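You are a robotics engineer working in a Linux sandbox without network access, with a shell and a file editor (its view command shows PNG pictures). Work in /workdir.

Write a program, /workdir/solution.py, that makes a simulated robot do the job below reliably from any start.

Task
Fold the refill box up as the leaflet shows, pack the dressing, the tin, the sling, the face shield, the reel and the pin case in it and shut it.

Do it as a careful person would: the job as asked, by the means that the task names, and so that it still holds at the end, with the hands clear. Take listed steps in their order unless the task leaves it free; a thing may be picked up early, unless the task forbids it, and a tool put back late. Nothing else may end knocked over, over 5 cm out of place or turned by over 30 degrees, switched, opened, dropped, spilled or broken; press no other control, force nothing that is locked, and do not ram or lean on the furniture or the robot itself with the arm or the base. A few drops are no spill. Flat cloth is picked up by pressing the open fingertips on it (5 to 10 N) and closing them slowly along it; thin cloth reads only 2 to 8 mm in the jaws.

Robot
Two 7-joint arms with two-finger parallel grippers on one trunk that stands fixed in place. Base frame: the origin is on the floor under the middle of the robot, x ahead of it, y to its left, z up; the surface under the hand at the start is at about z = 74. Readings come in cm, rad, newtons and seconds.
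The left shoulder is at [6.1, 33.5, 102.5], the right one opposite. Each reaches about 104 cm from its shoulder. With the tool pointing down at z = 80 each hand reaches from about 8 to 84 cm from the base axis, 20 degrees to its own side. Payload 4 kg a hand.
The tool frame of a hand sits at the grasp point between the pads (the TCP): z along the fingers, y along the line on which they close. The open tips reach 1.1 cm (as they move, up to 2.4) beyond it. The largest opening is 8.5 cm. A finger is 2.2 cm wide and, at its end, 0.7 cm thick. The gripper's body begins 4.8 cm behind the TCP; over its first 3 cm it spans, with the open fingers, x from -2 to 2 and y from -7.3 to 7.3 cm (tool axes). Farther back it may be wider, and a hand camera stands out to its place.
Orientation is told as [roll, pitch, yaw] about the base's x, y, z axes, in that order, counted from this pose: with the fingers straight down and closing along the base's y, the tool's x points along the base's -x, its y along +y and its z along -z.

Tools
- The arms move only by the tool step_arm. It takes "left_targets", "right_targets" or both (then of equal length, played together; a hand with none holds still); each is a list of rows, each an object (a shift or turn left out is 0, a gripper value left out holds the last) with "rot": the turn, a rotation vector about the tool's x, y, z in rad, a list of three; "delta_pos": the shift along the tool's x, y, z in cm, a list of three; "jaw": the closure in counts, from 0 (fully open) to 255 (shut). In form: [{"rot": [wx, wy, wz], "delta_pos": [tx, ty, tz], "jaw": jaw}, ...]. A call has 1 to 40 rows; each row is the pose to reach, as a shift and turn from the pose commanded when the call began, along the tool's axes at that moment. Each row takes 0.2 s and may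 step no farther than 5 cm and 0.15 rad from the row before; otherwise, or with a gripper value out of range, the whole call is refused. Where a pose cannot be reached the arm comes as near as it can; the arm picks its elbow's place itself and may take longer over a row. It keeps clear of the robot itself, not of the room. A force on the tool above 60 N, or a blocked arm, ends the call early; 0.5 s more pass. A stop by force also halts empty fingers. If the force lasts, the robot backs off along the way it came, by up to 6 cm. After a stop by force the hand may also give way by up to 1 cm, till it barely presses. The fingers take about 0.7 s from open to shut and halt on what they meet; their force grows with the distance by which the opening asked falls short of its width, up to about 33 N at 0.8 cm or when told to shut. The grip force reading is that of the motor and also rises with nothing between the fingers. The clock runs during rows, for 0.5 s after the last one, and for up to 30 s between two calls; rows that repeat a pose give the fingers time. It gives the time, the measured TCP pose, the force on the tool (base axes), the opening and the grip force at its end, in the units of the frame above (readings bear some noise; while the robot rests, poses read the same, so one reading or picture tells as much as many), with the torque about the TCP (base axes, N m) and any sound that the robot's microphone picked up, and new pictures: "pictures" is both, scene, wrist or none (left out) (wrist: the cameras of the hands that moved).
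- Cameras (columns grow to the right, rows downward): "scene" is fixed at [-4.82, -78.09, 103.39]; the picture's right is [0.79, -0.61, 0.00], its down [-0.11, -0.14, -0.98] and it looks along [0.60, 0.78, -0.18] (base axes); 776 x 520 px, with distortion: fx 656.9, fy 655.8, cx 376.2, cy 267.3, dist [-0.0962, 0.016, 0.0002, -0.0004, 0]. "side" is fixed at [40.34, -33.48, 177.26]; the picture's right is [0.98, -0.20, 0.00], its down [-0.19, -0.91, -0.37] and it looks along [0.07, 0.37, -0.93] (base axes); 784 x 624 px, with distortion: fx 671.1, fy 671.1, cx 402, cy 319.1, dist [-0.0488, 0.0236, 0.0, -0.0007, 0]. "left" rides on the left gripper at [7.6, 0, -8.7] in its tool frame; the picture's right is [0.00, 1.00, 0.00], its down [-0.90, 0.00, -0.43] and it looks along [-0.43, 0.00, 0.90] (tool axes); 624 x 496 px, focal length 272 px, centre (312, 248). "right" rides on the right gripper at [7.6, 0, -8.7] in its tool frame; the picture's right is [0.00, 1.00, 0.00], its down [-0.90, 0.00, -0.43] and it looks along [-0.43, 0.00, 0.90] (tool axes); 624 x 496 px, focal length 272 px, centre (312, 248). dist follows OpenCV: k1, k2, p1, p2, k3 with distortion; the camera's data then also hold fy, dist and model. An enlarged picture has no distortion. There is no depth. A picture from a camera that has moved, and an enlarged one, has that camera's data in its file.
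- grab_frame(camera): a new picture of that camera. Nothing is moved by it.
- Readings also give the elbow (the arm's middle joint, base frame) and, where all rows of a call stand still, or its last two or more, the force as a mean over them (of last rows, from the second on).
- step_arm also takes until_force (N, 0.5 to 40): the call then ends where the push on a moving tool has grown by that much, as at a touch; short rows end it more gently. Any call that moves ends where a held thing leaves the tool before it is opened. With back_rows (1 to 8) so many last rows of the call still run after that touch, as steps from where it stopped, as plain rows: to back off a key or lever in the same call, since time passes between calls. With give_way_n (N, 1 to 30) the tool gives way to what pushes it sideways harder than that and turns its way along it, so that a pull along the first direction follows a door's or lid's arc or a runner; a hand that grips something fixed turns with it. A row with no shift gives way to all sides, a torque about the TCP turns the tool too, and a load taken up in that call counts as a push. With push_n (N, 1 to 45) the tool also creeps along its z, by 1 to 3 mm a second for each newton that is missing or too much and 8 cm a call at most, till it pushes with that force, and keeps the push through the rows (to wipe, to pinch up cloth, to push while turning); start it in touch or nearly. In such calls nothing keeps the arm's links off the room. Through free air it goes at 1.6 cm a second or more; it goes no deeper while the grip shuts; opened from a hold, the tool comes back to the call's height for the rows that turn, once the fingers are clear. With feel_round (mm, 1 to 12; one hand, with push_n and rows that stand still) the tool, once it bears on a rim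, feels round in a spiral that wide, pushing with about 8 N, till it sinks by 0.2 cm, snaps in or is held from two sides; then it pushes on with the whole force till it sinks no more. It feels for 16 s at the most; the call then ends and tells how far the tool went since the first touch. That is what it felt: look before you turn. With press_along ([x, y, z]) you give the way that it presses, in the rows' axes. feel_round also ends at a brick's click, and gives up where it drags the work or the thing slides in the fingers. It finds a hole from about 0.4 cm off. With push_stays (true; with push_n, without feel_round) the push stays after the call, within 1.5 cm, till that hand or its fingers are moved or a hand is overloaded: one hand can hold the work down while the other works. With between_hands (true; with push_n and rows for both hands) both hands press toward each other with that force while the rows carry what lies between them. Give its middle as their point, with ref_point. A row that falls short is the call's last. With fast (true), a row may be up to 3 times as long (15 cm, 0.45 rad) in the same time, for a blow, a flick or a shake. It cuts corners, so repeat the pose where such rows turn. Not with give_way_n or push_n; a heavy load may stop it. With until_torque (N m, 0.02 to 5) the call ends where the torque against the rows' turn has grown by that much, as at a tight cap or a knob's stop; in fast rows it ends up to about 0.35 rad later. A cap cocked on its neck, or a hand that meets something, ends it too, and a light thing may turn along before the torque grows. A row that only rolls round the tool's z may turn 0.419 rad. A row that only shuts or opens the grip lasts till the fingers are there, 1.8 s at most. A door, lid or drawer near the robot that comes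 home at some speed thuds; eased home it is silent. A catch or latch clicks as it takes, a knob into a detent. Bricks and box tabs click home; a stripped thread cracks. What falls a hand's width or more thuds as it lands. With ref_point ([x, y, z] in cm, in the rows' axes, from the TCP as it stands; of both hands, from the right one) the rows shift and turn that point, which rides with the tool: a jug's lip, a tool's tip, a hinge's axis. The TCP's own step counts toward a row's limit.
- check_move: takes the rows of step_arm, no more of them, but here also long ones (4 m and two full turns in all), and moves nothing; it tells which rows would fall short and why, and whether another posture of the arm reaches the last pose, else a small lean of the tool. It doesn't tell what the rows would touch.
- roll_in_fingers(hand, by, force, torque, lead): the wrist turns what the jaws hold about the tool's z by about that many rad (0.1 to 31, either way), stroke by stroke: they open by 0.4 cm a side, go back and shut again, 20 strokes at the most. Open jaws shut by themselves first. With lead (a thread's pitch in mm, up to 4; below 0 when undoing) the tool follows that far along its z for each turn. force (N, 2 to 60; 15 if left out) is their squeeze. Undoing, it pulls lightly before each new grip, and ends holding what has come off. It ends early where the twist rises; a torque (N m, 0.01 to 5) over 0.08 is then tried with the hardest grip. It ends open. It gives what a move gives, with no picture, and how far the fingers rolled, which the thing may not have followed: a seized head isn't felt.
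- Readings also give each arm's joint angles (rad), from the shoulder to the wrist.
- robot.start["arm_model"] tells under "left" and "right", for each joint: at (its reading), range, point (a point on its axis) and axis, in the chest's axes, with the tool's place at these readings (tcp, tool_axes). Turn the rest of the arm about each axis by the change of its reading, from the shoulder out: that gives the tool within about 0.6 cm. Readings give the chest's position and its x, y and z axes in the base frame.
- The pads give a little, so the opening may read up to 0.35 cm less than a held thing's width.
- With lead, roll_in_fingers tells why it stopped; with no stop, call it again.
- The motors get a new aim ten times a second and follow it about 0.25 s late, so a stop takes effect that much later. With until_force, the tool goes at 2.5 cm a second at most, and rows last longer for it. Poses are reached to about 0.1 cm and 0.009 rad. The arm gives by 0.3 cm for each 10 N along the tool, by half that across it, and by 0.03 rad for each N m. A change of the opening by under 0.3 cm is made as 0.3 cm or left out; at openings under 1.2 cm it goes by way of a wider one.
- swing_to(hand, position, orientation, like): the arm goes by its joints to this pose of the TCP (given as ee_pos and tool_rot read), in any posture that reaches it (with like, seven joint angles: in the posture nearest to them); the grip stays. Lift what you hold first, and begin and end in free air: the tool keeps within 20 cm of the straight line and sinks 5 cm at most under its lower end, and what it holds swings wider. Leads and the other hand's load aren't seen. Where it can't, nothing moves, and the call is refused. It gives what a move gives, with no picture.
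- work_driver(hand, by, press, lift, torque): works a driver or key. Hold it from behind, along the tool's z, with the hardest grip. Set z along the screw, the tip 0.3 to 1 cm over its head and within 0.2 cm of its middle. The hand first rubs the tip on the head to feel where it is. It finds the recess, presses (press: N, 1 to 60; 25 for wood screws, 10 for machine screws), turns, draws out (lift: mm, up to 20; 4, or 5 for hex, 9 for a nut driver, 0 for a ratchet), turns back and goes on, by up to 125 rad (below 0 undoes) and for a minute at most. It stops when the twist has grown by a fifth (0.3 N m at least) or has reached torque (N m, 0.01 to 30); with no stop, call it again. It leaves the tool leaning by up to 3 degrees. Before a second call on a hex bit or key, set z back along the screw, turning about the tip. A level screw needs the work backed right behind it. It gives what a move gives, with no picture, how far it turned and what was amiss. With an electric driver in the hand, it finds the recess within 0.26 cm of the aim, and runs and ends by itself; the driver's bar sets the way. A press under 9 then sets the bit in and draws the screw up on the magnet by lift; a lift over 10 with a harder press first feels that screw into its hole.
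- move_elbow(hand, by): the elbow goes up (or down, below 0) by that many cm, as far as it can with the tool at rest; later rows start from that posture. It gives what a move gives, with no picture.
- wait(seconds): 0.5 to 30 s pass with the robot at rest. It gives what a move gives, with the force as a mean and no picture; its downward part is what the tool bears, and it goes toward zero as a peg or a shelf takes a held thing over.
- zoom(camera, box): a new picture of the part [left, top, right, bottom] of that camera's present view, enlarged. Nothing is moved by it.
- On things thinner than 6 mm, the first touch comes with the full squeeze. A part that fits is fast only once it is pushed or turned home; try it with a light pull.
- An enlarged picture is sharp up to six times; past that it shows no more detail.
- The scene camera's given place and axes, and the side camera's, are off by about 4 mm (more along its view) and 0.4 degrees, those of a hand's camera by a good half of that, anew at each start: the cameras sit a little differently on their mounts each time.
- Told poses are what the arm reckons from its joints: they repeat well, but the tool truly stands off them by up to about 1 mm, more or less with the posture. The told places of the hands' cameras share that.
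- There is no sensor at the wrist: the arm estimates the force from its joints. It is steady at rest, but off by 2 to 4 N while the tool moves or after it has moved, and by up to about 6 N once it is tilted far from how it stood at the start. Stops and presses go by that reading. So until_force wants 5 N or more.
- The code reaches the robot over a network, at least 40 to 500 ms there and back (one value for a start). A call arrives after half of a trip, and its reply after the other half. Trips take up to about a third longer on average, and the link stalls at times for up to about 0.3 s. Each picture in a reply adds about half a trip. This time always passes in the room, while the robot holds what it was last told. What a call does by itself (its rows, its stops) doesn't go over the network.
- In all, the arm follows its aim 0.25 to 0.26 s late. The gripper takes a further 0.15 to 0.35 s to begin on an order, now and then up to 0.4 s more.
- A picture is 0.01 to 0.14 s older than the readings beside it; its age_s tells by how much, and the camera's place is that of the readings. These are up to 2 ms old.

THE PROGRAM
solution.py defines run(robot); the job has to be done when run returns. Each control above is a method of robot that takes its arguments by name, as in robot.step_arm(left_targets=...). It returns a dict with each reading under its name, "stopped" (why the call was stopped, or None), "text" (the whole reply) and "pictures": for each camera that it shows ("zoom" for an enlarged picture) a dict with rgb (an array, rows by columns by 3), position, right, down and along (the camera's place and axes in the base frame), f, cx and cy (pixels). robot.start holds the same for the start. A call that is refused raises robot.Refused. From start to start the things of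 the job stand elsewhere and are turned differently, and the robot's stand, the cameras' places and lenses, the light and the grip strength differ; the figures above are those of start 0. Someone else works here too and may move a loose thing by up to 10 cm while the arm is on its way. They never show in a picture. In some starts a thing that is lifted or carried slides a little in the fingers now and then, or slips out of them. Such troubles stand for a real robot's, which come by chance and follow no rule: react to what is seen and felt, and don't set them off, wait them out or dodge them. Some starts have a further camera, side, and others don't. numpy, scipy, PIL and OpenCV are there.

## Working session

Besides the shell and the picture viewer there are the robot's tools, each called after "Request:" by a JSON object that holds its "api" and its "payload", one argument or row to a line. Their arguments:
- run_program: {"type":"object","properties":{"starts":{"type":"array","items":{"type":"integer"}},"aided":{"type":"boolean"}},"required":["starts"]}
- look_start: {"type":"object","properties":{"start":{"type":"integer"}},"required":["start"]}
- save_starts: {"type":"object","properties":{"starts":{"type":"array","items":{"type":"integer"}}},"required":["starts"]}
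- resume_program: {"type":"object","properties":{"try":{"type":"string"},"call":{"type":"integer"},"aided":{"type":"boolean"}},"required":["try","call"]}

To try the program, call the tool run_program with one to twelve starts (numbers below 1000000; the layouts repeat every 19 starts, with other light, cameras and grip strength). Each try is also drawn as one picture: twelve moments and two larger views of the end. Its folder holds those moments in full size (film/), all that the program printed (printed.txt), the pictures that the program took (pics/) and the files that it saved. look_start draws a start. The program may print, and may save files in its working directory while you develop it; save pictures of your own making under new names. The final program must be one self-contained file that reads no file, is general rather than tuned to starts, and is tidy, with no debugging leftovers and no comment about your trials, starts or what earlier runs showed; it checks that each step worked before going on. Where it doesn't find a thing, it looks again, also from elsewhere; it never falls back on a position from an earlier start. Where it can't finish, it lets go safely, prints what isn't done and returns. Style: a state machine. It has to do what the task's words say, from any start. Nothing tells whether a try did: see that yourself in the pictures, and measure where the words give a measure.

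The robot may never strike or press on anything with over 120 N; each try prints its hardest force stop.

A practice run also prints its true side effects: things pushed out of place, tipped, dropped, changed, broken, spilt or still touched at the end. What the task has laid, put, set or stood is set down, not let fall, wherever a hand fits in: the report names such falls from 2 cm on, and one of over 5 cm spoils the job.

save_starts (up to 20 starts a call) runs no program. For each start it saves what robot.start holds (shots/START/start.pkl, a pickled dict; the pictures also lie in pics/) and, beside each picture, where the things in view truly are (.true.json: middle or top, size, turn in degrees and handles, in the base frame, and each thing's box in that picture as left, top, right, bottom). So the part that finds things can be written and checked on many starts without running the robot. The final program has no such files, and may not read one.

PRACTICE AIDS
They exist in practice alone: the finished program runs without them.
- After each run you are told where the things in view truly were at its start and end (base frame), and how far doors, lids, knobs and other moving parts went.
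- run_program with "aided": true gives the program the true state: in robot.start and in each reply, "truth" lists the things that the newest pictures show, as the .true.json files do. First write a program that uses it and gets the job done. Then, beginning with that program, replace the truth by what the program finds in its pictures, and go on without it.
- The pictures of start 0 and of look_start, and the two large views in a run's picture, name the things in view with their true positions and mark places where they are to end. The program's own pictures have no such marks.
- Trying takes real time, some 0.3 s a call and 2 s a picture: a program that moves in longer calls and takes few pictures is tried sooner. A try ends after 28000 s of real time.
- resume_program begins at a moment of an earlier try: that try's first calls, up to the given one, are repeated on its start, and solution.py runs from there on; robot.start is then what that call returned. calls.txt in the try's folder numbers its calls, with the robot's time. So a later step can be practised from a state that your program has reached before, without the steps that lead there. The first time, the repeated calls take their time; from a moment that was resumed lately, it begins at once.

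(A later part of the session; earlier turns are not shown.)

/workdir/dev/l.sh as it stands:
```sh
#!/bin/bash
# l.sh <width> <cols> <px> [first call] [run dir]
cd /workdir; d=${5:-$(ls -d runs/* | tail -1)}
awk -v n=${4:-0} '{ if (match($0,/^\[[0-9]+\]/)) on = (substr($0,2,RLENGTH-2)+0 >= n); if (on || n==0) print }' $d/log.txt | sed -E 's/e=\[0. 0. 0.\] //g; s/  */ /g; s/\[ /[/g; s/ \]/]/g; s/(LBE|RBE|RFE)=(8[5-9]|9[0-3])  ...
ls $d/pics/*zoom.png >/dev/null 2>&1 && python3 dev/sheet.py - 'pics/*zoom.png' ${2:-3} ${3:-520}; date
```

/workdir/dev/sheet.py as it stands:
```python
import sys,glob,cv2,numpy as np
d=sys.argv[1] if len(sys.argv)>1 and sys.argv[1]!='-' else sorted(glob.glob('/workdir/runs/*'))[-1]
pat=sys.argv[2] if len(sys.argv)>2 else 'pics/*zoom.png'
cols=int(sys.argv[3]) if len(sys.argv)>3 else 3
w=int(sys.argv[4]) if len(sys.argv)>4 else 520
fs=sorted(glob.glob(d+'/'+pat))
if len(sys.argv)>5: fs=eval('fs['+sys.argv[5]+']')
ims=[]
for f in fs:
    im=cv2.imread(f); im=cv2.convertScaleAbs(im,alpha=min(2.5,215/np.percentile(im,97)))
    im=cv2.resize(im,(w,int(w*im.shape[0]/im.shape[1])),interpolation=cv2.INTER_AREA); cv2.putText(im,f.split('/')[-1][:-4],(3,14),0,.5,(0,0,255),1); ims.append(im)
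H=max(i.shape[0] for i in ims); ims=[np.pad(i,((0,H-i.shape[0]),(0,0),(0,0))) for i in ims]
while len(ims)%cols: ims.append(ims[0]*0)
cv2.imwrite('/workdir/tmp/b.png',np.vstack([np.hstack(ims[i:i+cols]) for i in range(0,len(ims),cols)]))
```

```bash
cd /workdir && sed -i "s/| cut -c1-/| sed -E 's\/ (FW|IW|WT|RS|LS|LFE)=(8[89]|9[01])\/\/g; s\/ (LLW|RLW)=9[3-5]\/\/g; s\/ g=0\/\/' | cut -c1-/" dev/l.sh && dev/l.sh 200 3 520 200 | grep -v "travel/travel\|/shift.*BW=36"
```

```text
[280] STATE pick BW=36 L=1 LF=51 box=47.7,12.0,1
[282] THINGS face=[-0. -0. 0.7]
[283] drive/pick |r e=[0.05 -0.04 0.02] F=[0.5 1.2 -1.8] w=6.31 z=3.68 BW=36 L=1 LF=51 box=47.7,12.0,1
[285] drive/pick |r e=[0.02 -0.05 0.05] F=[0. -0.6 -1.4] w=4.60 g=18 z=1.17 BW=36 L=1 LF=51 box=47.7,12.0,1
[286] STATE put BW=36 L=1 LF=51 box=47.7,12.0,1
[288] LOOK [47.77 11.88 0.5] err [0.07 -0.12 -0.5] 0.99 1050
[289] drive/put |r e=[0.04 -0.03 -0.07] F=[-0.3 0.8 0.2] w=4.60 g=17 z=2.06 BW=36 box=47.7,12.0,1
[291] drive/put |r F=[-0.4 1.4 -1.5] w=5.33 z=1.23 BW=36 box=47.6,12.0,1
[292] drive/put |r e=[0.03 0.04 -0.01] F=[0.4 0.3 -2.1] w=8.52 z=14.14 BW=36 L=1 LF=51 box=47.6,12.0,1
[293] LOOK [47.75 11.85 0.06] err [0.15 -0.15 -0.94] 1.00 967
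[293] THINGS dres=[0.1 -0. -0.6] face=[0.1 -0.1 -89.3] reel=[1.3 29.5 0.]
[293] STATE pick BW=36 L=1 LF=51 box=47.6,12.0,1
[295] THINGS dres=[0.2 -0. -0.5] reel=[-1.9 34.6 0.]
[297] THINGS
[299] THINGS dres=[0.2 0. -0.4] face=[0.2 -0.3 80.2]
[301] THINGS reel=[0. 0.1 0.] pin =[0.1 0. -0.8]
[303] THINGS reel=[0.1 -0. 0.] pin =[0.1 0. 0.7]
[304] drive/pick |r e=[-0.02 0.05 -0.02] F=[-1.8 1.2 0.] w=5.92 z=3.56 L=1 LF=51 box=47.6,12.0,1
[305] feel/shift |r e=[-0.07 0.07 0.02] F=[0.3 0. -0.8] w=5.92 z=1.40 L=1 LF=51 box=47.6,12.0,1
[306] drive/pick |r e=[-0.05 0.06 0.05] F=[0.2 0.1 -0.7] w=4.20 g=17 z=1.12 L=1 LF=51 box=47.6,12.0,1
[307] pick/shift |r e=[-0.07 0.06 -0.07] F=[0.4 -0.4 -0.7] w=4.20 g=17 z=7.20 L=1 LF=51 box=47.6,12.0,1
[307] STATE put L=1 LF=51 box=47.6,12.0,1
[309] LOOK [47.57 11.88 0.75] err [-0.03 -0.12 -0.25] 1.00 505
[310] drive/put |r e=[-0.04 0.14 -0.12] F=[1.3 2. -0.9] w=4.20 g=17 z=1.95 BW=36 LF=51 box=47.6,12.0,1
[312] drive/put |r e=[-0.01 0. 0.] F=[-0.7 0.7 -1.8] w=4.88 z=1.13 BW=36 LF=51 box=47.7,12.0,1
[313] drive/put |r e=[0.01 -0.06 0.] F=[0. 1.9 -0.1] w=8.52 z=14.13 BW=36 LF=51 box=47.7,12.0,1
[314] LOOK [47.67 11.8 1.12] err [-0.03 -0.2 0.12] 1.00 643
[314] THINGS slin=[0.1 0.1 0.1] face=[0.1 0.1 0.2] reel=[0.1 -0. 0.]
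[314] STATE pick BW=36 LF=51 box=47.7,12.0,1
[316] THINGS pin =[0.1 -0.1 1.9]
[317] drive/pick |r e=[-0.05 0.02 0.03] F=[0.5 -0.8 -0.8] w=5.12 z=3.44 BW=36 L=1 LF=51 box=47.7,12.0,1
[319] drive/pick |r e=[0.04 0.01 0.06] F=[0.2 -0.3 -2.2] w=3.40 g=17 z=1.03 BW=36 L=1 LF=51 box=47.7,12.0,1
[320] STATE put BW=36 L=1 LF=51 box=47.7,12.0,1
[322] LOOK [47.85 11.85 0.81] err [0.15 -0.15 -0.19] 0.96 702
[323] drive/put |r e=[-0.02 0.09 0.1] F=[-0.7 1.8 -1.3] w=3.40 g=17 z=2.08 BW=36 box=47.7,12.0,1
[325] drive/put |r e=[0.01 0. 0.] F=[-1.5 0.8 -0.2] w=4.12 z=1.01 BW=36 box=47.7,12.0,1
[326] drive/put |r e=[0.1 -0.06 -0.04] F=[0.6 2. -0.1] w=8.52 z=14.10 BW=36 L=1 LF=51 box=47.7,12.0,1
[327] LOOK [47.85 11.9 0.81] err [0.15 -0.1 -0.19] 0.99 948
[327] THINGS dres=[0.2 -0.1 -1.2] pin =[0.3 0. 0.5]
[327] STATE pick BW=36 L=1 LF=51 box=47.7,12.0,1
[327] STATE check_contents BW=36 L=1 LF=51 box=47.7,12.0,1
[329] LOOK [47.75 11.83 0.25] err [0.05 -0.17 -0.75] 0.98 709
[329] THINGS dres=[0.1 0. -0.6] tin=[0.3 -0. -0.9] face=[0.2 0.1 0.3] pin =[0.1 0.1 1.7]
[331] THINGS slin=[0.2 0.1 -1.4] face=[0.1 0.1 0.5] reel=[0.1 -0.1 0.]
[334] THINGS tin=[0.1 0. 0.1] slin=[0.1 -0. 0.6] face=[-0. 0.1 2.1] reel=[0.1 -0. 0.] pin =[0.1 0.1 0.6]
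[334] STATE tip_lid BW=36 L=1 LF=51 box=47.7,12.0,1
[337] LOOK [47.8 12.2 0.75] err [0.1 0.2 -0.25] 0.99 909
[338] tip_lid/hold |r e=[-0.02 -0. -0.03] F=[-3.1 0.4 -3.3] w=4.04 z=6.46 L=1 LF=51 box=47.7,12.0,1
[339] feel/shift |r F=[-0.1 1.7 -1.3] w=4.08 z=5.18 L=1 LF=51 box=47.7,12.0,1
[340] hold/bear |r F=[-1.2 4.1 14.5] w=4.08 g=1 z=5.12 LF=51 box=47.7,12.0,1
[342] drive/tip_lid |l e=[0. -0.01 0.05] F=[-1. 3.2 3.2] w=0.60 z=13.26 BW=90 L=23 LF=51 box=47.7,12.0,1
[343] drive/tip_lid |l e=[-0.04 0.07 0.09] F=[1.5 3.8 3.1] w=8.56 g=1 z=3.87 BW=90 L=62 LF=51 box=47.7,12.0,1
[343] STATE tuck_flap BW=90 L=62 LF=51 box=47.7,12.0,1
[344] tuck_flap/release |r e=[0.03 0.17 -0.18] F=[-2.1 0. 0.1] w=4.08 z=5.19 BW=90 L=62 LF=51 box=47.7,12.0,1
[345] drive/tuck_flap |r e=[-0.14 0.02 -0.19] F=[-0.6 0.4 -1.3] w=4.04 z=9.55 BW=90 L=62 LF=52 box=47.7,11.8,1
[346] drive/tuck_flap |r e=[-0.05 -0.13 -0.19] F=[-2. -4.3 0.8] w=4.08 z=6.35 BW=87 L=71 LF=101 box=47.7,12.4,1
[347] drive/tuck_flap |l e=[0.09 0.15 0.24] F=[-0.1 6.8 5.7] w=8.56 g=2 z=4.02 BW=87 L=72 LF=102 box=47.7,12.3,1
[348] drive/tuck_flap |r e=[-0.03 -0.11 -0.18] F=[-0.6 -5.2 -1.2] w=4.08 z=5.39 BW=86 L=77 LF=100 box=47.7,12.3,1
[349] drive/tuck_flap |l e=[0.01 0.12 0.16] F=[0.1 5.6 3.8] w=8.56 z=3.94 BW=87 L=78 LF=100 box=47.7,12.3,1
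[350] drive/tuck_flap |r e=[-0.12 -0.11 -0.35] F=[-1.4 -3.1 -3.9] w=4.04 z=5.22 BW=87 L=78 LF=98 box=47.7,12.3,1
[351] drive/tuck_flap |l e=[0.03 0.13 0.25] F=[-1. 6.8 5.6] w=8.56 z=4.02 BW=87 L=80 LF=97 box=47.7,12.3,1
[352] drive/tuck_flap |r e=[-0.11 -0.1 -0.4] F=[-2.1 -3.7 -4.6] w=4.04 z=5.17 BW=87 L=80 LF=93 box=47.7,12.3,1
[353] drive/tuck_flap |l e=[0.08 0.13 0.26] F=[0. 6.9 4.6] w=8.60 g=2 z=4.06 BW=87 L=84 LF=92 box=47.7,12.2,1
[354] drive/tuck_flap |r e=[-0.04 0.15 -0.15] F=[-0.6 0.8 -2.8] w=4.04 z=12.59 BW=87 L=85 LF=92 box=47.7,12.0,1
[355] drive/tuck_flap |l e=[0.03 0.01 0.14] F=[-0.2 -0.4 3.7] w=8.52 z=3.93 BW=88 L=93 LF=86 box=47.6,11.9,1
[356] drive/tuck_flap |l e=[-0. -0.02 0.03] F=[0.3 0. 1.3] w=8.52 z=5.63 BW=88 L=93 LF=86 box=47.6,11.9,1
[357] tuck_flap/shift |l e=[0.02 -0.03 0.11] F=[-0.2 0.4 2.1] w=8.52 z=17.72 BW=88 L=93 LF=86 box=47.6,11.9,1
[357] STATE check_lid BW=88 L=93 LF=86 box=47.6,11.9,1
[361] LOOK [47.62 12.05 1.12] err [0.02 0.15 0.12] 0.99 274 back wall=90(88) lid=90(93) flap=60(86)
Traceback (most recent call last):
 File "solution.py", line 1484, in drive
 state = j.step(state) if hasattr(j, 'step') else getattr(j, state)()
 ~~~~~~~~~~~~~~~~~^^
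 File "solution.py", line 1389, in check_lid
 raise Trouble('the lid is not shut')
<run_path>.Trouble: the lid is not shut

[361] EXC |l e=[-0.01 0. 0.] F=[0.2 0.8 0.6] w=8.52 z=21.85 |r e=[-0.13 0.13 -0.15] F=[-0.9 1.7 -0.2] w=8.52 g=0 z=12.73 L=93 LF=86 box=47.6,11.9,1
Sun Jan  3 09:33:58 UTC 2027
```

```bash
cd /workdir && wc -l dev/src/*.py && cat dev/src/e_job.py
```

```text
  216 dev/src/a_geom.py
  193 dev/src/b_hand.py
   78 dev/src/c_box.py
  303 dev/src/d_eyes.py
  601 dev/src/e_job.py
 1391 total


# ---------------------------------------------------------------- the job

HOLDS = {            # the point of the box that is pressed, the way the wrist leans, the lean, the opening, the force
    'floor by right': ((-2, -2.3, CARD), (-0.6, -0.8), 30, 6, 34),
    'floor by left': ((3.4, 5.4, CARD), (0.4, 1), 30, 5, 34),
    'near floor by right': ((-7, -1.3, CARD), (-1, -0.3), 20, 5, 34),
    'lid by right': ((0, 14.1, CARD), (0, -1), 34, 5, 34),
    'front wall by right': ((0, -7.3, 5.3), (0, -1), 50, 4, 15)}
ERECT = {'front wall': 90, 'wall top': 85, 'inner wall': 95, 'near side': 89, 'far side': 89}
GRIP_HEIGHT, CARRY_HEIGHT, SQUEEZE = 1.05, 6.2, 0.3


class Job:
    """The state machine: each state does one step, checks it and names the next state."""

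    def __init__(self, robot):
        self.robot = robot
        readings = dict(robot.start)
        self.left, self.right = Hand(robot, readings, 'left'), Hand(robot, readings, 'right')
        self.left.other, self.right.other = self.right, self.left
        self.camera_errors = {'left': [], 'right': []}
        self.angles = dict.fromkeys(PANELS, 0)
        self.box = self.table = self.held = None
        self.things, self.packed, self.carried = {}, set(), None
        self.mishaps = collections.Counter()

    # ------------------------------------------------------------ looking

    def picture(self, hand):
        time.sleep(0.2)
        picture = self.robot.grab_frame(camera=hand.side)['pictures'][hand.side]
        errors = self.camera_errors[hand.side]
        centres, radii = hand.other.balls()
        if self.carried:
            centres, radii = np.vstack([centres, hand.pose.tips()]), np.r_[radii, 3.2]
        view = View(picture, np.median(errors or [np.zeros(4)], axis=0)).read_colours((centres, radii))
        if len(errors) < 7 and hand.opening > OPEN - 0.1:
            error = camera_error(picture, hand.measured())
            view.place(error)
            if view.plain_behind(hand.measured()):
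                errors.append(error)
            view.place(np.median(errors or [np.zeros(4)], axis=0))
        return view

    def look(self, hand, *free):
        """Bring the box's frame, and the angles of the named panels, up to date from where the hand is."""
        self.locate([self.picture(hand)], free)
        if self.held and np.linalg.norm(self.box.to_base(self.held[2]) - self.held[1].measured().tips()) > 3:
            raise Trouble('the box is not under the holding hand')

    def locate(self, views, free=()):
        for yaws in (None, range(-30, 31, 3), range(-180, 180, 5)):
            if self.box or yaws and len(yaws) > 30:
                rough = search_box(views, self.angles, np.add(yaws, self.box.yaw if self.box else 0)) if yaws else self.box
                frame, angles = fit_box(views, rough, self.angles, free)
                share, rim = agreement(views, frame, angles)
                if share > 0.88 and rim > 200:
                    self.box, self.angles = frame, angles
                    return
        raise Trouble('the box is not to be seen as it should be')

    def expect(self, hand, name, least):
        """Look whether a panel has stayed folded by this angle at least."""
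        self.look(hand, name)
        if self.angles[name] < least:
            raise Trouble(f'the {name} stands at {self.angles[name]:.0f} degrees')

    # ------------------------------------------------------------ holding and sliding

    def park(self, hand):
        s = 1 if hand is self.left else -1
        place = vec(44, min(self.box.y + s * 26, 52) if self.box else s * 32, TABLE + 23)
        if np.linalg.norm(hand.pose.p - place) > 3:
            hand.travel([Pose(place, TOOL_DOWN, OPEN)], height=18)
            hand.straighten()

    def make_room(self, hand):
        """Park the other hand unless it is out of the way already."""
        if abs(hand.other.pose.p[1] - self.box.y) < 24 or hand is self.left:
            self.park(hand.other)

    def let_go(self):
        if self.held:
            self.held[1].release()
            self.held = None

    def hold(self, name):
        """Have one hand press the box down on the table, unless it does so already."""
        if self.held and self.held[0] == name:
            return
        hand = self.left if name.endswith('left') else self.right
        self.let_go()
        self.park(hand.other)
        point, toward, lean, width, force = HOLDS[name]

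        def above(height, width):
            return camera_up(*self.box.place([edge_at(vec(*point) + height * UP, vec(*toward, 0), lean, width)]))

        hand.travel([above(max(4, 11 - point[2]), OPEN), above(0, width)], either_way=False)
        self.look(hand)
        hand.follow([above(1.2, width)])
        self.touch(hand, point[2])
        self.held = name, hand, vec(*point)
        hand.bear(force)

    def touch(self, hand, height):
        """Lower the hand until its lowest fingertip meets the box, which should be at this height."""
        touched = hand.feel(-3 * UP, 6)
        pose = hand.measured()
        lowest = pose.tips()[2] - 1.1 * abs(pose.R[2, 0]) - pose.width / 2 * abs(pose.R[2, 1])
        if not touched or abs(lowest - TABLE - height) > 0.7:
            raise Trouble(f'the {hand.side} hand does not find the box under it')

    def slide(self, goal, points):
        """Press fingertips on these points of the box, by hand, and slide it over the table to the goal."""
        def tracks():
            route = self.table.route(footprint(self.angles), self.box, goal)
            return {hand: np.array([f.to_base(vec(*point, CARD)) for f in route]) for hand, point in points.items()}

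        self.let_go()
        poses = {}
        for hand, track in tracks().items():
            toward = (hand.arm.shoulder - track) * vec(1, 1, 0)
            lean = np.clip(2 * (np.linalg.norm(toward, axis=1).max() - 64), 6, 40)
            pose = camera_up(edge_at(track[0], toward.mean(0), lean, 0))
            hand.travel([pose.shifted(11 * UP).opened(OPEN)] + [pose.shifted(p - track[0]) for p in track[::3]], either_way=lean < 15)
            poses[hand] = hand.alike(pose).shifted(-track[0])
        self.locate([self.picture(hand) for hand in points])
        paths = tracks()
        for hand, track in paths.items():
            hand.follow([poses[hand].shifted(track[0] + 1.2 * UP)])
        for hand in paths:
            self.touch(hand, CARD)
        for hand, track in paths.items():
            lead = track[-1] + 0.7 * unit(track[-1] - track[-2])       # the arm trails by its give
            paths[hand] = [hand.pose.shifted(p - track[0] - 0.7 * UP) for p in (track[0], *track, lead, lead)]
        move_together(paths)
        move_together({hand: [hand.pose.shifted(z * UP).opened(OPEN * (z > 2)) for z in (1, 4, 7, 10, 12, 12)] for hand in paths})
        self.box = goal
        self.locate([self.picture(hand) for hand in points])

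    # ------------------------------------------------------------ folding one panel

    def finger(self, hinge, out, x, z, width=OPEN):
        """The pose with the outer fingertip's inner edge x out from a hinge and z above the table."""
        return self.box.place([finger_at(hinge + out * x + UP * z, leaning(out, 4), out, width)])[0]

    def lift(self, hand, hinge, out, length, preload, angle, then=(), clear=0.8):
        """Lift a flat panel by its edge: a fingertip on the table presses the edge toward the hinge and rises.

        Returns the finger's pose as a function of its place, corrected by what the touches told."""
        at = functools.partial(self.finger, hinge, out)
        hand.travel([at(length + clear, 12), at(length + clear, 1.2), *(at(*place) for place in then)])
        self.look(hand)
        hand.follow([at(length + clear, 7), at(length + clear, 1.2), at(length + 0.8, 1.2)])
        above, outward = hand.pose.p, self.box.axes @ out
        if not hand.feel(-2.2 * UP):
            raise Trouble('no table is felt beside the panel')
        floor = 1.22 + (hand.pose.p - above)[2]
        if abs(floor) > 0.6:
            raise Trouble('something lies in the way beside the panel')
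        for more in (0, 3, 5):
            x, low = length - 0.085 * (preload + more), floor - 0.15 - more / 30
            hand.follow([at(length + 0.8, low), at(x, low), at(x, low)])
            for _ in range(2):
                missing = preload + more - hand.force @ outward
                if missing > 1.5:
                    x -= min(0.7, 0.12 * missing)
                    hand.follow([at(x, low)] * 2)
            moved = hand.measured().p - above
            edge, rise = 0.8 + moved @ outward, 1.22 + moved[2] - floor
            if hand.force @ outward > preload - 5 and abs(edge) < 1 and rise < 0.15:
                hand.follow([at(x - length + length * cos(a), floor + length * sin(a) - a / 200)
                             for a in np.linspace(0, angle, int(angle / 11) + 2)[1:]])
                if angle > 60 or hand.force @ outward > 0.3 * preload:
                    return lambda x, z, width=OPEN: at(x + edge, z + floor, width)
            elif rise < 0.1:                                                # the edge stands off the table already
                return lambda x, z, width=OPEN: at(x, z + floor, width)
            hand.follow([hand.pose.shifted(UP), at(length + 1, 1.2 + (hand.pose.p - above)[2] + 1), at(length + 1, floor + 0.1)])
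        raise Trouble('the fingertip slips off the edge of the panel')

    def raise_panel(self, hand, hinge, out, length, preload, angle, then, width=OPEN, first=40):
        """Lift a panel, get behind it, push it up to an angle and go on through the places that follow."""
        at = self.lift(hand, hinge, out, length, preload, first, then[-1:])
        back = [at(length * cos(first) + 1, length * sin(first)), at(length + 0.5, 1.2), at(length + 0.4, 0.1)]
        up = [at(length * cos(a) - 0.7, max(0.1, length * sin(a) - 1), np.interp(a, [40, 85], [OPEN, width]))
              for a in np.arange(15, angle + 1, 11)]
        hand.follow(back)
        hand.follow(up + [at(*place) for place in then])
        return at

    def crease(self, hand, name, hinge, out, length, preload, dwell, least):
        """Fold a panel right over, so that it springs back to stand about upright."""
        def arc(a, radius=min(length - 0.9, 4)):
            return radius * cos(a), radius * sin(a) + 0.25, 5

        over = [arc(a) for a in np.linspace(112, 176, 6)] + [arc(176)] * dwell
        at = self.raise_panel(hand, hinge, out, length, preload, 92, over, width=5)
        hand.follow([at(*arc(a)) for a in (140, 105, 70)] + [at(*arc(70, 7)), at(4, 14)])
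        self.angles[name] = 90
        self.expect(hand, name, least)

    def raise_side(self, hand, end, y):
        """Push a side upright; the finger stays against it."""
        out = ENDS[end] * EX
        return self.raise_panel(hand, out * SIDE_HINGE + y * EY, out, 5, 13, 70, [(0.4, 4)] + [(-0.3, 4)] * 3)

    # ------------------------------------------------------------ the states

    def survey(self):
        """Find the box, and the room that the table leaves for it."""
        self.park(self.right)
        views = []
        for x, y, z in ((56, 20, 104), (34, 20, 108), (42, 36, 108), (46, 4, 108)):
            self.left.travel([Pose(vec(x, y, z), TOOL_DOWN, OPEN)], height=24, either_way=False)
            self.left.straighten()
            views.append(self.picture(self.left))
            with contextlib.suppress(Trouble):
                if len(views) > 1:
                    self.locate(views)
                    break
        else:
            raise Trouble('the box is not found')
        self.table = Table(views, [self.box.to_base(corners) for corners in folded(self.angles)])
        for hand in (self.left, self.right):
            hand.walls[1:] = [(vec(1, 0, -0.35), self.table.leaflet - 0.35 * TABLE)]
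        return 'place'

    def place(self):
        """Slide the blank to where the hands can get at all its panels."""
        outline = np.vstack([footprint(self.angles), vec(0, -19.5, 0)])
        goal = self.table.spot(outline, max(47, self.table.edge + 19), 16)

        def strain(points):
            left, right = (np.array([f.to_base(vec(*point, 0)) for f in (self.box, goal)]) for point in points.values())
            reach = np.linalg.norm([left - self.left.arm.shoulder, right - self.right.arm.shoulder] * vec(1, 1, 0), axis=2)
            return sum(np.maximum(excess, 0).sum() for excess in (
                reach - 64, 5 * (28 - reach), 5 * (self.table.edge + 3 - right[:, 0]), 2 * (right[:, 1] - left[:, 1] + 10)))

        for _ in range(5):
            if self.box.distance(goal) < 1.8:
                return 'crease_ears'
            self.slide(goal, min(({self.left: (-12 * s, 21), self.right: (13 * s, -10)} for s in (1, -1)), key=strain))
        raise Trouble('the blank does not follow the hands')

    def crease_ears(self):
        for side, end in (('far', 'front'), ('far', 'back'), ('near', 'back'), ('near', 'front')):
            name = f'{side} {end} ear'
            if self.angles[name] < 68:
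                hand = self.right if name == 'near front ear' else self.left
                self.hold(f'floor by {hand.other.side}')
                hinge = vec(ENDS[side] * (13.8 if end == 'back' else 12.9), ENDS[end] * EAR_HINGE, 0)
                self.crease(hand, name, hinge, ENDS[end] * EY, 5.78, 8, 0, 68)
        return 'crease_inner_wall'

    def crease_inner_wall(self):
        """Bend the inner wall over at the wall's top, so that it will roll into the box."""
        self.hold('floor by left')
        at = self.raise_panel(self.right, vec(0, -12.9, 0), -EY, 5.05, 12, 81, [(-0.7, 4, 4), (-1.9, 3.6, 4)], width=4, first=50)
        for place in ((-2.9, 2.8), (-3.4, 1.8), (-3.6, 1), (-3.6, 0.4)):
            self.right.follow([at(*place, 4)] * 2)
        self.right.follow([at(-3.4, 2, 4), at(-1.4, 4, 4), at(1.6, 4.5, 4), at(2.1, 8), at(10, 11)])
        self.angles.update({'wall top': 75, 'inner wall': 25})
        self.look(self.right, 'wall top', 'inner wall')
        return 'raise_front_wall'

    def raise_front_wall(self):
        """Leave the front wall standing aslant, so that a finger can get under it."""
        self.hold('floor by left')
        at = self.lift(self.right, vec(-2.5, -WALL_HINGE, 0), -EY, 5.2, 12, 68)
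        self.right.follow([at(6.5, 4), at(7, 9), at(5, 14)])
        self.angles['front wall'] = 35
        self.look(self.right, 'front wall')
        return 'raise_near_side'

    def raise_near_side(self):
        self.hold('floor by left')
        at = self.raise_side(self.right, 'near', -1)
        self.right.follow([at(4.6, 3.6), at(4.6, 9), at(4, 14)])
        self.angles['near side'] = 46
        self.expect(self.right, 'near side', 30)
< truncated lines 291-312 >
...2.1), (-6.2, 2.1), (-6.2, 1.2))]
        up = [corner(x, y, z, 60, lean, width) for x, y, z, lean, width in (
            (-6.3, -12.2, 1.7, 9, OPEN), (-6.3, -10.9, 3, 5, OPEN), (-7.1, -9.4, 3.6, 2, 6.8), (-8.3, -7.0, 3.7, 0, 4.2))]
        square = [corner(-8.2, -7.0, 3.9, 60, 22, 7.5), corner(-7, -7.1, 3.8, 90, 38, 5.5)]
        right.travel(under + up + square)
        right.follow(under[1:], step=1)
        for pose in up + square:
            right.follow(blend(right.pose, pose, 7) + [pose])
        return 'roll_inner_wall'

    def roll_inner_wall(self):
        """The upper finger rolls the inner wall over the ears, until the jaws hold all three layers flat together."""
        right = self.right
        self.left.heard = right.heard = ''
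        for z, lean, width in ((3.7, 40, 4.8), (3.2, 25, 4.2), (2.5, 15, 3.6), (1.4, 4, 3), (0.7, 0, 2.6), (0.7, 0, 0)):
            pose = self.corner(-7, -7.3, z, 90, lean, width)
            right.follow(blend(right.pose, pose, 5) + [pose])
        for _ in range(4):
            if right.opening < 1.15:
                break
            for z, lean in ((1.5, 12), (0.8, 0)):
                right.follow([self.corner(-7, -7.5, z, 90, lean, 0)] * 2, angle=0.05)
        if not 0.6 < right.opening < 1.6:
            raise Trouble('the inner wall has not rolled in')
        return 'press_tabs'

    def press_tabs(self):
        """Press the wall's top down and inward, which sends the tabs into their slots."""
        left, right = self.left, self.right
        self.let_go()
        left.shift(vec(0.5, 0, 6))
        over, = self.box.place([tips_at(vec(6, -7.5, 6.5), leaning(EX, 20), EX, 0)])
        left.travel([over.shifted(2 * UP), over], height=10)
        left.follow([over])
        self.touch(left, 5.5)
        left.shift(-0.4 * UP)
        left.bear(44, self.box.axes @ unit(vec(0, 0.6, -1)))
        shut = right.pose
        for pull in (0.6, 1, 0.2):
            right.follow([shut.shifted(-pull * self.box.axes[:, 1]).opened(1.3)] * 12)
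            if 'click' in left.heard + right.heard:
                break
            right.follow([shut] * 6)
        right.wait(2)
        right.follow([shut.opened(1.5)] * 3)
        left.release()
        left.follow([left.pose.shifted(vec(2, 2, 8)).opened(OPEN)])
        right.follow([right.pose.opened(3)] * 3 + [right.pose.shifted(8 * UP).opened(3), right.pose.shifted(14 * UP).opened(OPEN)])
        if 'click' not in left.heard + right.heard:
            raise Trouble('the tabs have not clicked')
        self.angles.update(ERECT)
        self.expect(right, 'front wall', 78)
        return 'bring_box'

    def bring_box(self):
        """Slide the box up to the tray."""
        goal = self.table.spot(np.vstack([footprint(self.angles), vec(-9, -10, 0), vec(9, -10, 0)]), max(47, self.table.edge + 17), 12)
        for _ in range(4):
            if self.box.distance(goal) < 2.5:
                return 'crease_wings'
            self.slide(goal, {self.left: (0, 23), self.right: (0, 1)})
        raise Trouble('the box does not follow the hands')

    def crease_wings(self):
        for side in ('far', 'near'):
            if self.angles[f'{side} wing'] < 75:
                self.hold('lid by right')
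                self.crease(self.left, f'{side} wing', vec(ENDS[side] * WING_HINGE, 21.8, 0), ENDS[side] * EX, 4.1, 13, 8, 75)
        return 'crease_flap'

    def crease_flap(self):
        """Fold the flap only so far that it will still spring against the inner wall and hold the lid shut."""
        if self.angles['flap'] < 35:
            self.hold('lid by right')
            at = self.raise_panel(self.left, FLAP_HINGE * EY, EY, FLAP, 13, 81, [(-0.5, 3)] * 9)
            self.left.follow([at(3.2, 2.5), at(3.2, 6), at(3, 14)])
            self.angles['flap'] = 50
            self.expect(self.left, 'flap', 35)
        return 'raise_back_wall'

    def raise_back_wall(self):
        """Take the lid by its flap and swing it up with the back wall."""
        left = self.left
        self.hold('front wall by right')

        def at(angle, lean, width):
            along = leaning(-EY, lean)
            return self.box.place([tips_at(on_lid(angle, 0, LID) - 1.5 * along, along, EY, width)])[0]

        def swing():
            return [at(angle, max(0, 0.68 * (angle - 20)), 0) for angle in (*range(10, 91, 10), 97)]

        left.travel([at(0, 0, OPEN).shifted(11 * UP), at(0, 0, 7), *swing()])
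        self.look(left, 'flap')
        left.follow([at(0, 0, 7).shifted(5 * UP), at(0, 0, 7)] + [at(0, 0, 0)] * 6, step=2)
        if not 0.05 < left.opening < 0.7:
            raise Trouble('the flap is not between the fingers')
        left.follow(swing() + swing()[-1:] * 8, step=2, carrying=True)
        left.follow([at(angle, 0.8 * (angle - 35), 0) for angle in (85, 70, 55)] + [at(55, 16, 5)] * 3, step=2)
        left.follow([at(55, 16, 5).shifted(6 * UP), at(55, 0, OPEN).shifted(10 * UP + 6 * self.box.axes[:, 1])])
        self.angles['back wall'] = 37
        self.expect(left, 'back wall', 20)
        self.let_go()
        return 'pick'

    # ------------------------------------------------------------ packing

    def spot_things(self, view):
        """Note where the things in the view lie; tells which were seen."""
        seen = {name: frame for name, thing in THINGS.items() if (frame := find_thing(view, thing))}
        self.things.update(seen)
        return seen

    def lies_packed(self, name):
        """Whether a thing lies on the box's floor, clear of where the wings and the flap will go."""
        frame = self.things[name]
        frame = Frame(frame.x, frame.y, self.box.yaw) if THINGS[name].hue is None else frame
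        x, y, _ = self.box.to_local(frame.to_base(block(THINGS[name].size))).T
        return np.abs(x).max() < 10 and y.min() > -5.9 and y.max() < 6.6

    def search(self, name):
        """Look for a thing from one place after another."""
        tray, box = self.table.tray, self.box.origin
        places = [tray + vec(*by, 0) for by in ((0, 0), (9, 5), (-9, -5), (0, -12))] + [box, (tray + box) / 2, box + vec(9, -6, 0)]
        for place in [self.things[name].origin] + places if name in self.things else places:
            hand = self.left if place[1] > 14 else self.right
            toward = (hand.arm.shoulder - place) * vec(1, 1, 0)
            with contextlib.suppress(Trouble):
                self.make_room(hand)
                hand.travel([Pose(place + 21 * UP + unit(toward) * max(0, np.linalg.norm(toward) - 66), TOOL_DOWN, OPEN)], height=21)
                if name in self.spot_things(self.picture(hand)):
                    return
        raise Trouble(f'the {name} is not found')

    def grip(self, frame, lean, width, height=0):
        """The pose that has a thing in this frame between the jaws, lifted by a height."""
        pose = tips_at(vec(0, 0, GRIP_HEIGHT + 1.1 * abs(sin(lean)) + height), leaning(EX, lean), EY, 4)
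        return frame.place([pose.opened(width)])[0]

    def seat(self, name):
        return Frame(*self.box.to_base(THINGS[name].place)[:2], self.box.yaw)

    def facing(self, name):
        """The frame in which a thing is gripped. The reel is taken where its neighbours leave most room."""
        frame = self.things[name]
        if THINGS[name].hue is not None:
            return frame
        others = [other.origin for other in self.things.values() if other is not frame]
        frames = [Frame(frame.x, frame.y, self.box.yaw + more) for more in (0, 30, -30, 60, -60, 90)]
        return max(frames, key=lambda f: min([6] + [np.linalg.norm(f.to_base(s * 3 * EY) - p) for s in (-1, 1) for p in others]))

    def porter(self, name):
        """A hand, and a lean of it, that reaches both the thing and its place in the box."""
        for lean in (0, 12, -12, 25, -25):
            for hand in (self.right, self.left):
                ends = [[self.grip(frame, way, OPEN, height) for way in ways for height in (0, 11)]
                        for frame, ways in ((self.facing(name), [lean]), (self.seat(name), [-abs(lean)]))]
                if all(hand.reaches(poses) for poses in ends):
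                    return hand, lean
        raise Trouble(f'the {name} is out of reach')

    def pick(self):
        """Take the next thing that is not in the box yet."""
        name = next((name for name in THINGS if name not in self.packed), None)
        if name is None:
            return 'check_contents'
        width = THINGS[name].size[1]
        if name not in self.things:
            self.search(name)
        for _ in range(4):
            hand, lean = self.porter(name)
            aim = self.facing(name)
            self.make_room(hand)
            hand.travel([self.grip(aim, lean, OPEN, 11), self.grip(aim, lean, OPEN)])
            if name not in self.spot_things(self.picture(hand)):
                self.search(name)
            elif np.linalg.norm(self.things[name].origin - aim.origin) < 1.5:
                break
        else:
            raise Trouble(f'the {name} does not lie still')
        frame = self.facing(name)
        frame = Frame(frame.x, frame.y, aim.yaw + wrap(frame.yaw - aim.yaw, 180))
        hand.follow([self.grip(frame, lean, width + 1.7, height) for height in (6, 2.2)])
        self.settle(hand, self.grip(frame, lean, width + 1.7), 0.5)
        hand.follow([hand.pose.opened(width - SQUEEZE)] * 5)
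        self.carried = name, hand, lean
        if hand.readings[hand.side + '_grasp_force'] < 8:
            raise Trouble(f'the {name} is not between the fingers')
        hand.shift(CARRY_HEIGHT * UP, step=2.5, carrying=True)
        return 'put'

    def settle(self, hand, goal, slack):
        """Lower the hand to a pose, or until it meets something no more than the slack above it."""
        for _ in range(3):
            if not hand.feel(goal.p - hand.pose.p, 6) or hand.pose.p[2] - goal.p[2] < slack:
                return
            hand.shift(0.3 * UP)
        raise Trouble(f'something lies in the way of the {hand.side} hand')

    def put(self):
        """Set the carried thing down at its place in the box."""
        name, hand, lean = self.carried
        width = hand.pose.width

        def at(height):
            return self.grip(self.seat(name), -abs(lean), width, height)

        hand.travel([at(CARRY_HEIGHT), at(0)], height=9, either_way=not lean, carrying=True)
        self.look(hand)
        hand.follow([at(CARRY_HEIGHT), at(1)], step=2.5, carrying=True)
        self.settle(hand, at(-0.9), 1.9)
        hand.follow([hand.pose.opened(width + 1)] * 4)
        self.carried = None
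        hand.follow([hand.pose.shifted(6 * UP), hand.pose.shifted(12 * UP).opened(OPEN)])
        view = self.picture(hand)
        self.locate([view])
        if name not in self.spot_things(view):
            self.search(name)
        if not self.lies_packed(name):
            raise Trouble(f'the {name} does not lie in its place')
        self.packed.add(name)
        return 'pick'

    def check_contents(self):
        self.things = {name: self.seat(name) for name in THINGS}
        hand = self.right
        self.make_room(hand)
        hand.travel([Pose(self.box.to_base(vec(-2, -4, 19)), TOOL_DOWN, OPEN)], height=17)
        view = self.picture(hand)
        self.locate([view])
        for name in THINGS.keys() - self.spot_things(view).keys():
            self.search(name)
        self.packed = set(filter(self.lies_packed, THINGS))
        if len(self.packed) < len(THINGS):
            raise Trouble('not all things lie in the box')
        return 'tip_lid'

    # ------------------------------------------------------------ shutting

    def cage(self, lean):
        """The pose with one finger behind the upright back wall; the other presses the lid down as the lean lessens."""
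        return self.box.place([finger_at(vec(0, 7.87, 3.8), leaning(EY, lean), EY, OPEN)])[0]

    def tip_lid(self):
        """Push the lid up and over from behind, and end with the back wall and the lid between the open fingers."""
        left = self.left
        self.hold('front wall by right')

        def edge(wall, lid, radius, lean, roll=0):
            along, rear = leaning(EY, lean), vec(0, cos(lean), -sin(lean))
            point = on_lid(wall, lid, min(radius, 14.4), CARD / 2) + along * max(0, radius - 14.4) + 1.1 * rear
            return tips_at(point, along, EX * cos(roll) + rear * sin(roll), 0.6)

        def flat(lid, radius, lean):
            point = on_lid(90, lid, radius, CARD / 2) + 0.75 * vec(0, cos(lean), -sin(lean)) * (lid < 90 - lean)
            return finger_at(point, leaning(EY, lean), -EY, OPEN)

        up = [edge(*place) for place in ((22, 2, 16.8, 12), (38, 4, 16.8, 12), (55, 7, 16.6, 12), (72, 10, 12.5, 16),
                                         (88, 13, 11.5, 20), (90, 25, 10, 26))]
        over = [edge(90, 30, 9.5, 28, 45), edge(90, 35, 9, 30, 90)]
        over += blend(over[-1], flat(40, 8.5, 33), 8) + [flat(52, 7.8, 35)]
        behind, up, over = (self.box.place(poses) for poses in ([edge(22, 0, 16.8, 12).shifted(1.5 * EY)], up, over))
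        left.travel(behind + up + over + [self.cage(10)], height=24)
        left.follow(up, step=2)
        left.follow(over + [self.cage(35), self.cage(33)], step=1)
        return 'tuck_flap'

    def tuck_flap(self):
        """The right fingertips steer the flap in behind the front wall while the left hand brings the lid down."""
        left, right = self.left, self.right

        def tips(y, z, lean=35):
            return self.box.place([tips_at(vec(0, y - 1.1 * cos(lean), z - 1.1 * sin(lean)), leaning(-EY, lean), EX, 4)])[0]

        right.release(0.25)
        self.held = None
        right.follow([right.pose.shifted(-7 * right.pose.R[:, 2]), tips(-12, 12), tips(-8.2, 11)])
        right.follow([tips(-7.7, 9.3), tips(-7, 8.4), tips(-5.7, 7.8)], step=0.6)
        for lean, places in ((27.5, [(-5.9, 6.8), (-6, 6.5, 25)]), (22, [(-6.15, 6.5, 25)]), (19, [(-6.35, 6.5, 25)]), (16, [])):
            left.follow([self.cage(lean)], angle=0.04)
            if places:
                right.follow([tips(*place) for place in places], step=0.6, angle=0.06)
        right.follow([tips(-9, 7.5), tips(-16, 14)], step=2)
        left.follow([self.cage(9)] + [self.cage(7)] * 20, angle=0.04)
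        left.follow([left.pose.shifted(self.box.axes @ vec(0, 0.5, z)) for z in (0.8, 1.8)], step=0.3)
        left.shift(12 * UP, step=2)
        return 'check_lid'

    def check_lid(self):
        self.angles.update({'back wall': 90, 'lid': 90, 'flap': 90})
        self.park(self.left)
        self.right.travel([Pose(self.box.to_base(vec(-16, -4, 14)), TOOL_DOWN, OPEN)], height=14, either_way=False)
        self.look(self.right, 'back wall', 'lid', 'flap')
        if self.angles['back wall'] + self.angles['lid'] < 172 or self.angles['flap'] < 70:
            raise Trouble('the lid is not shut')
        self.park(self.right)
        return None
```

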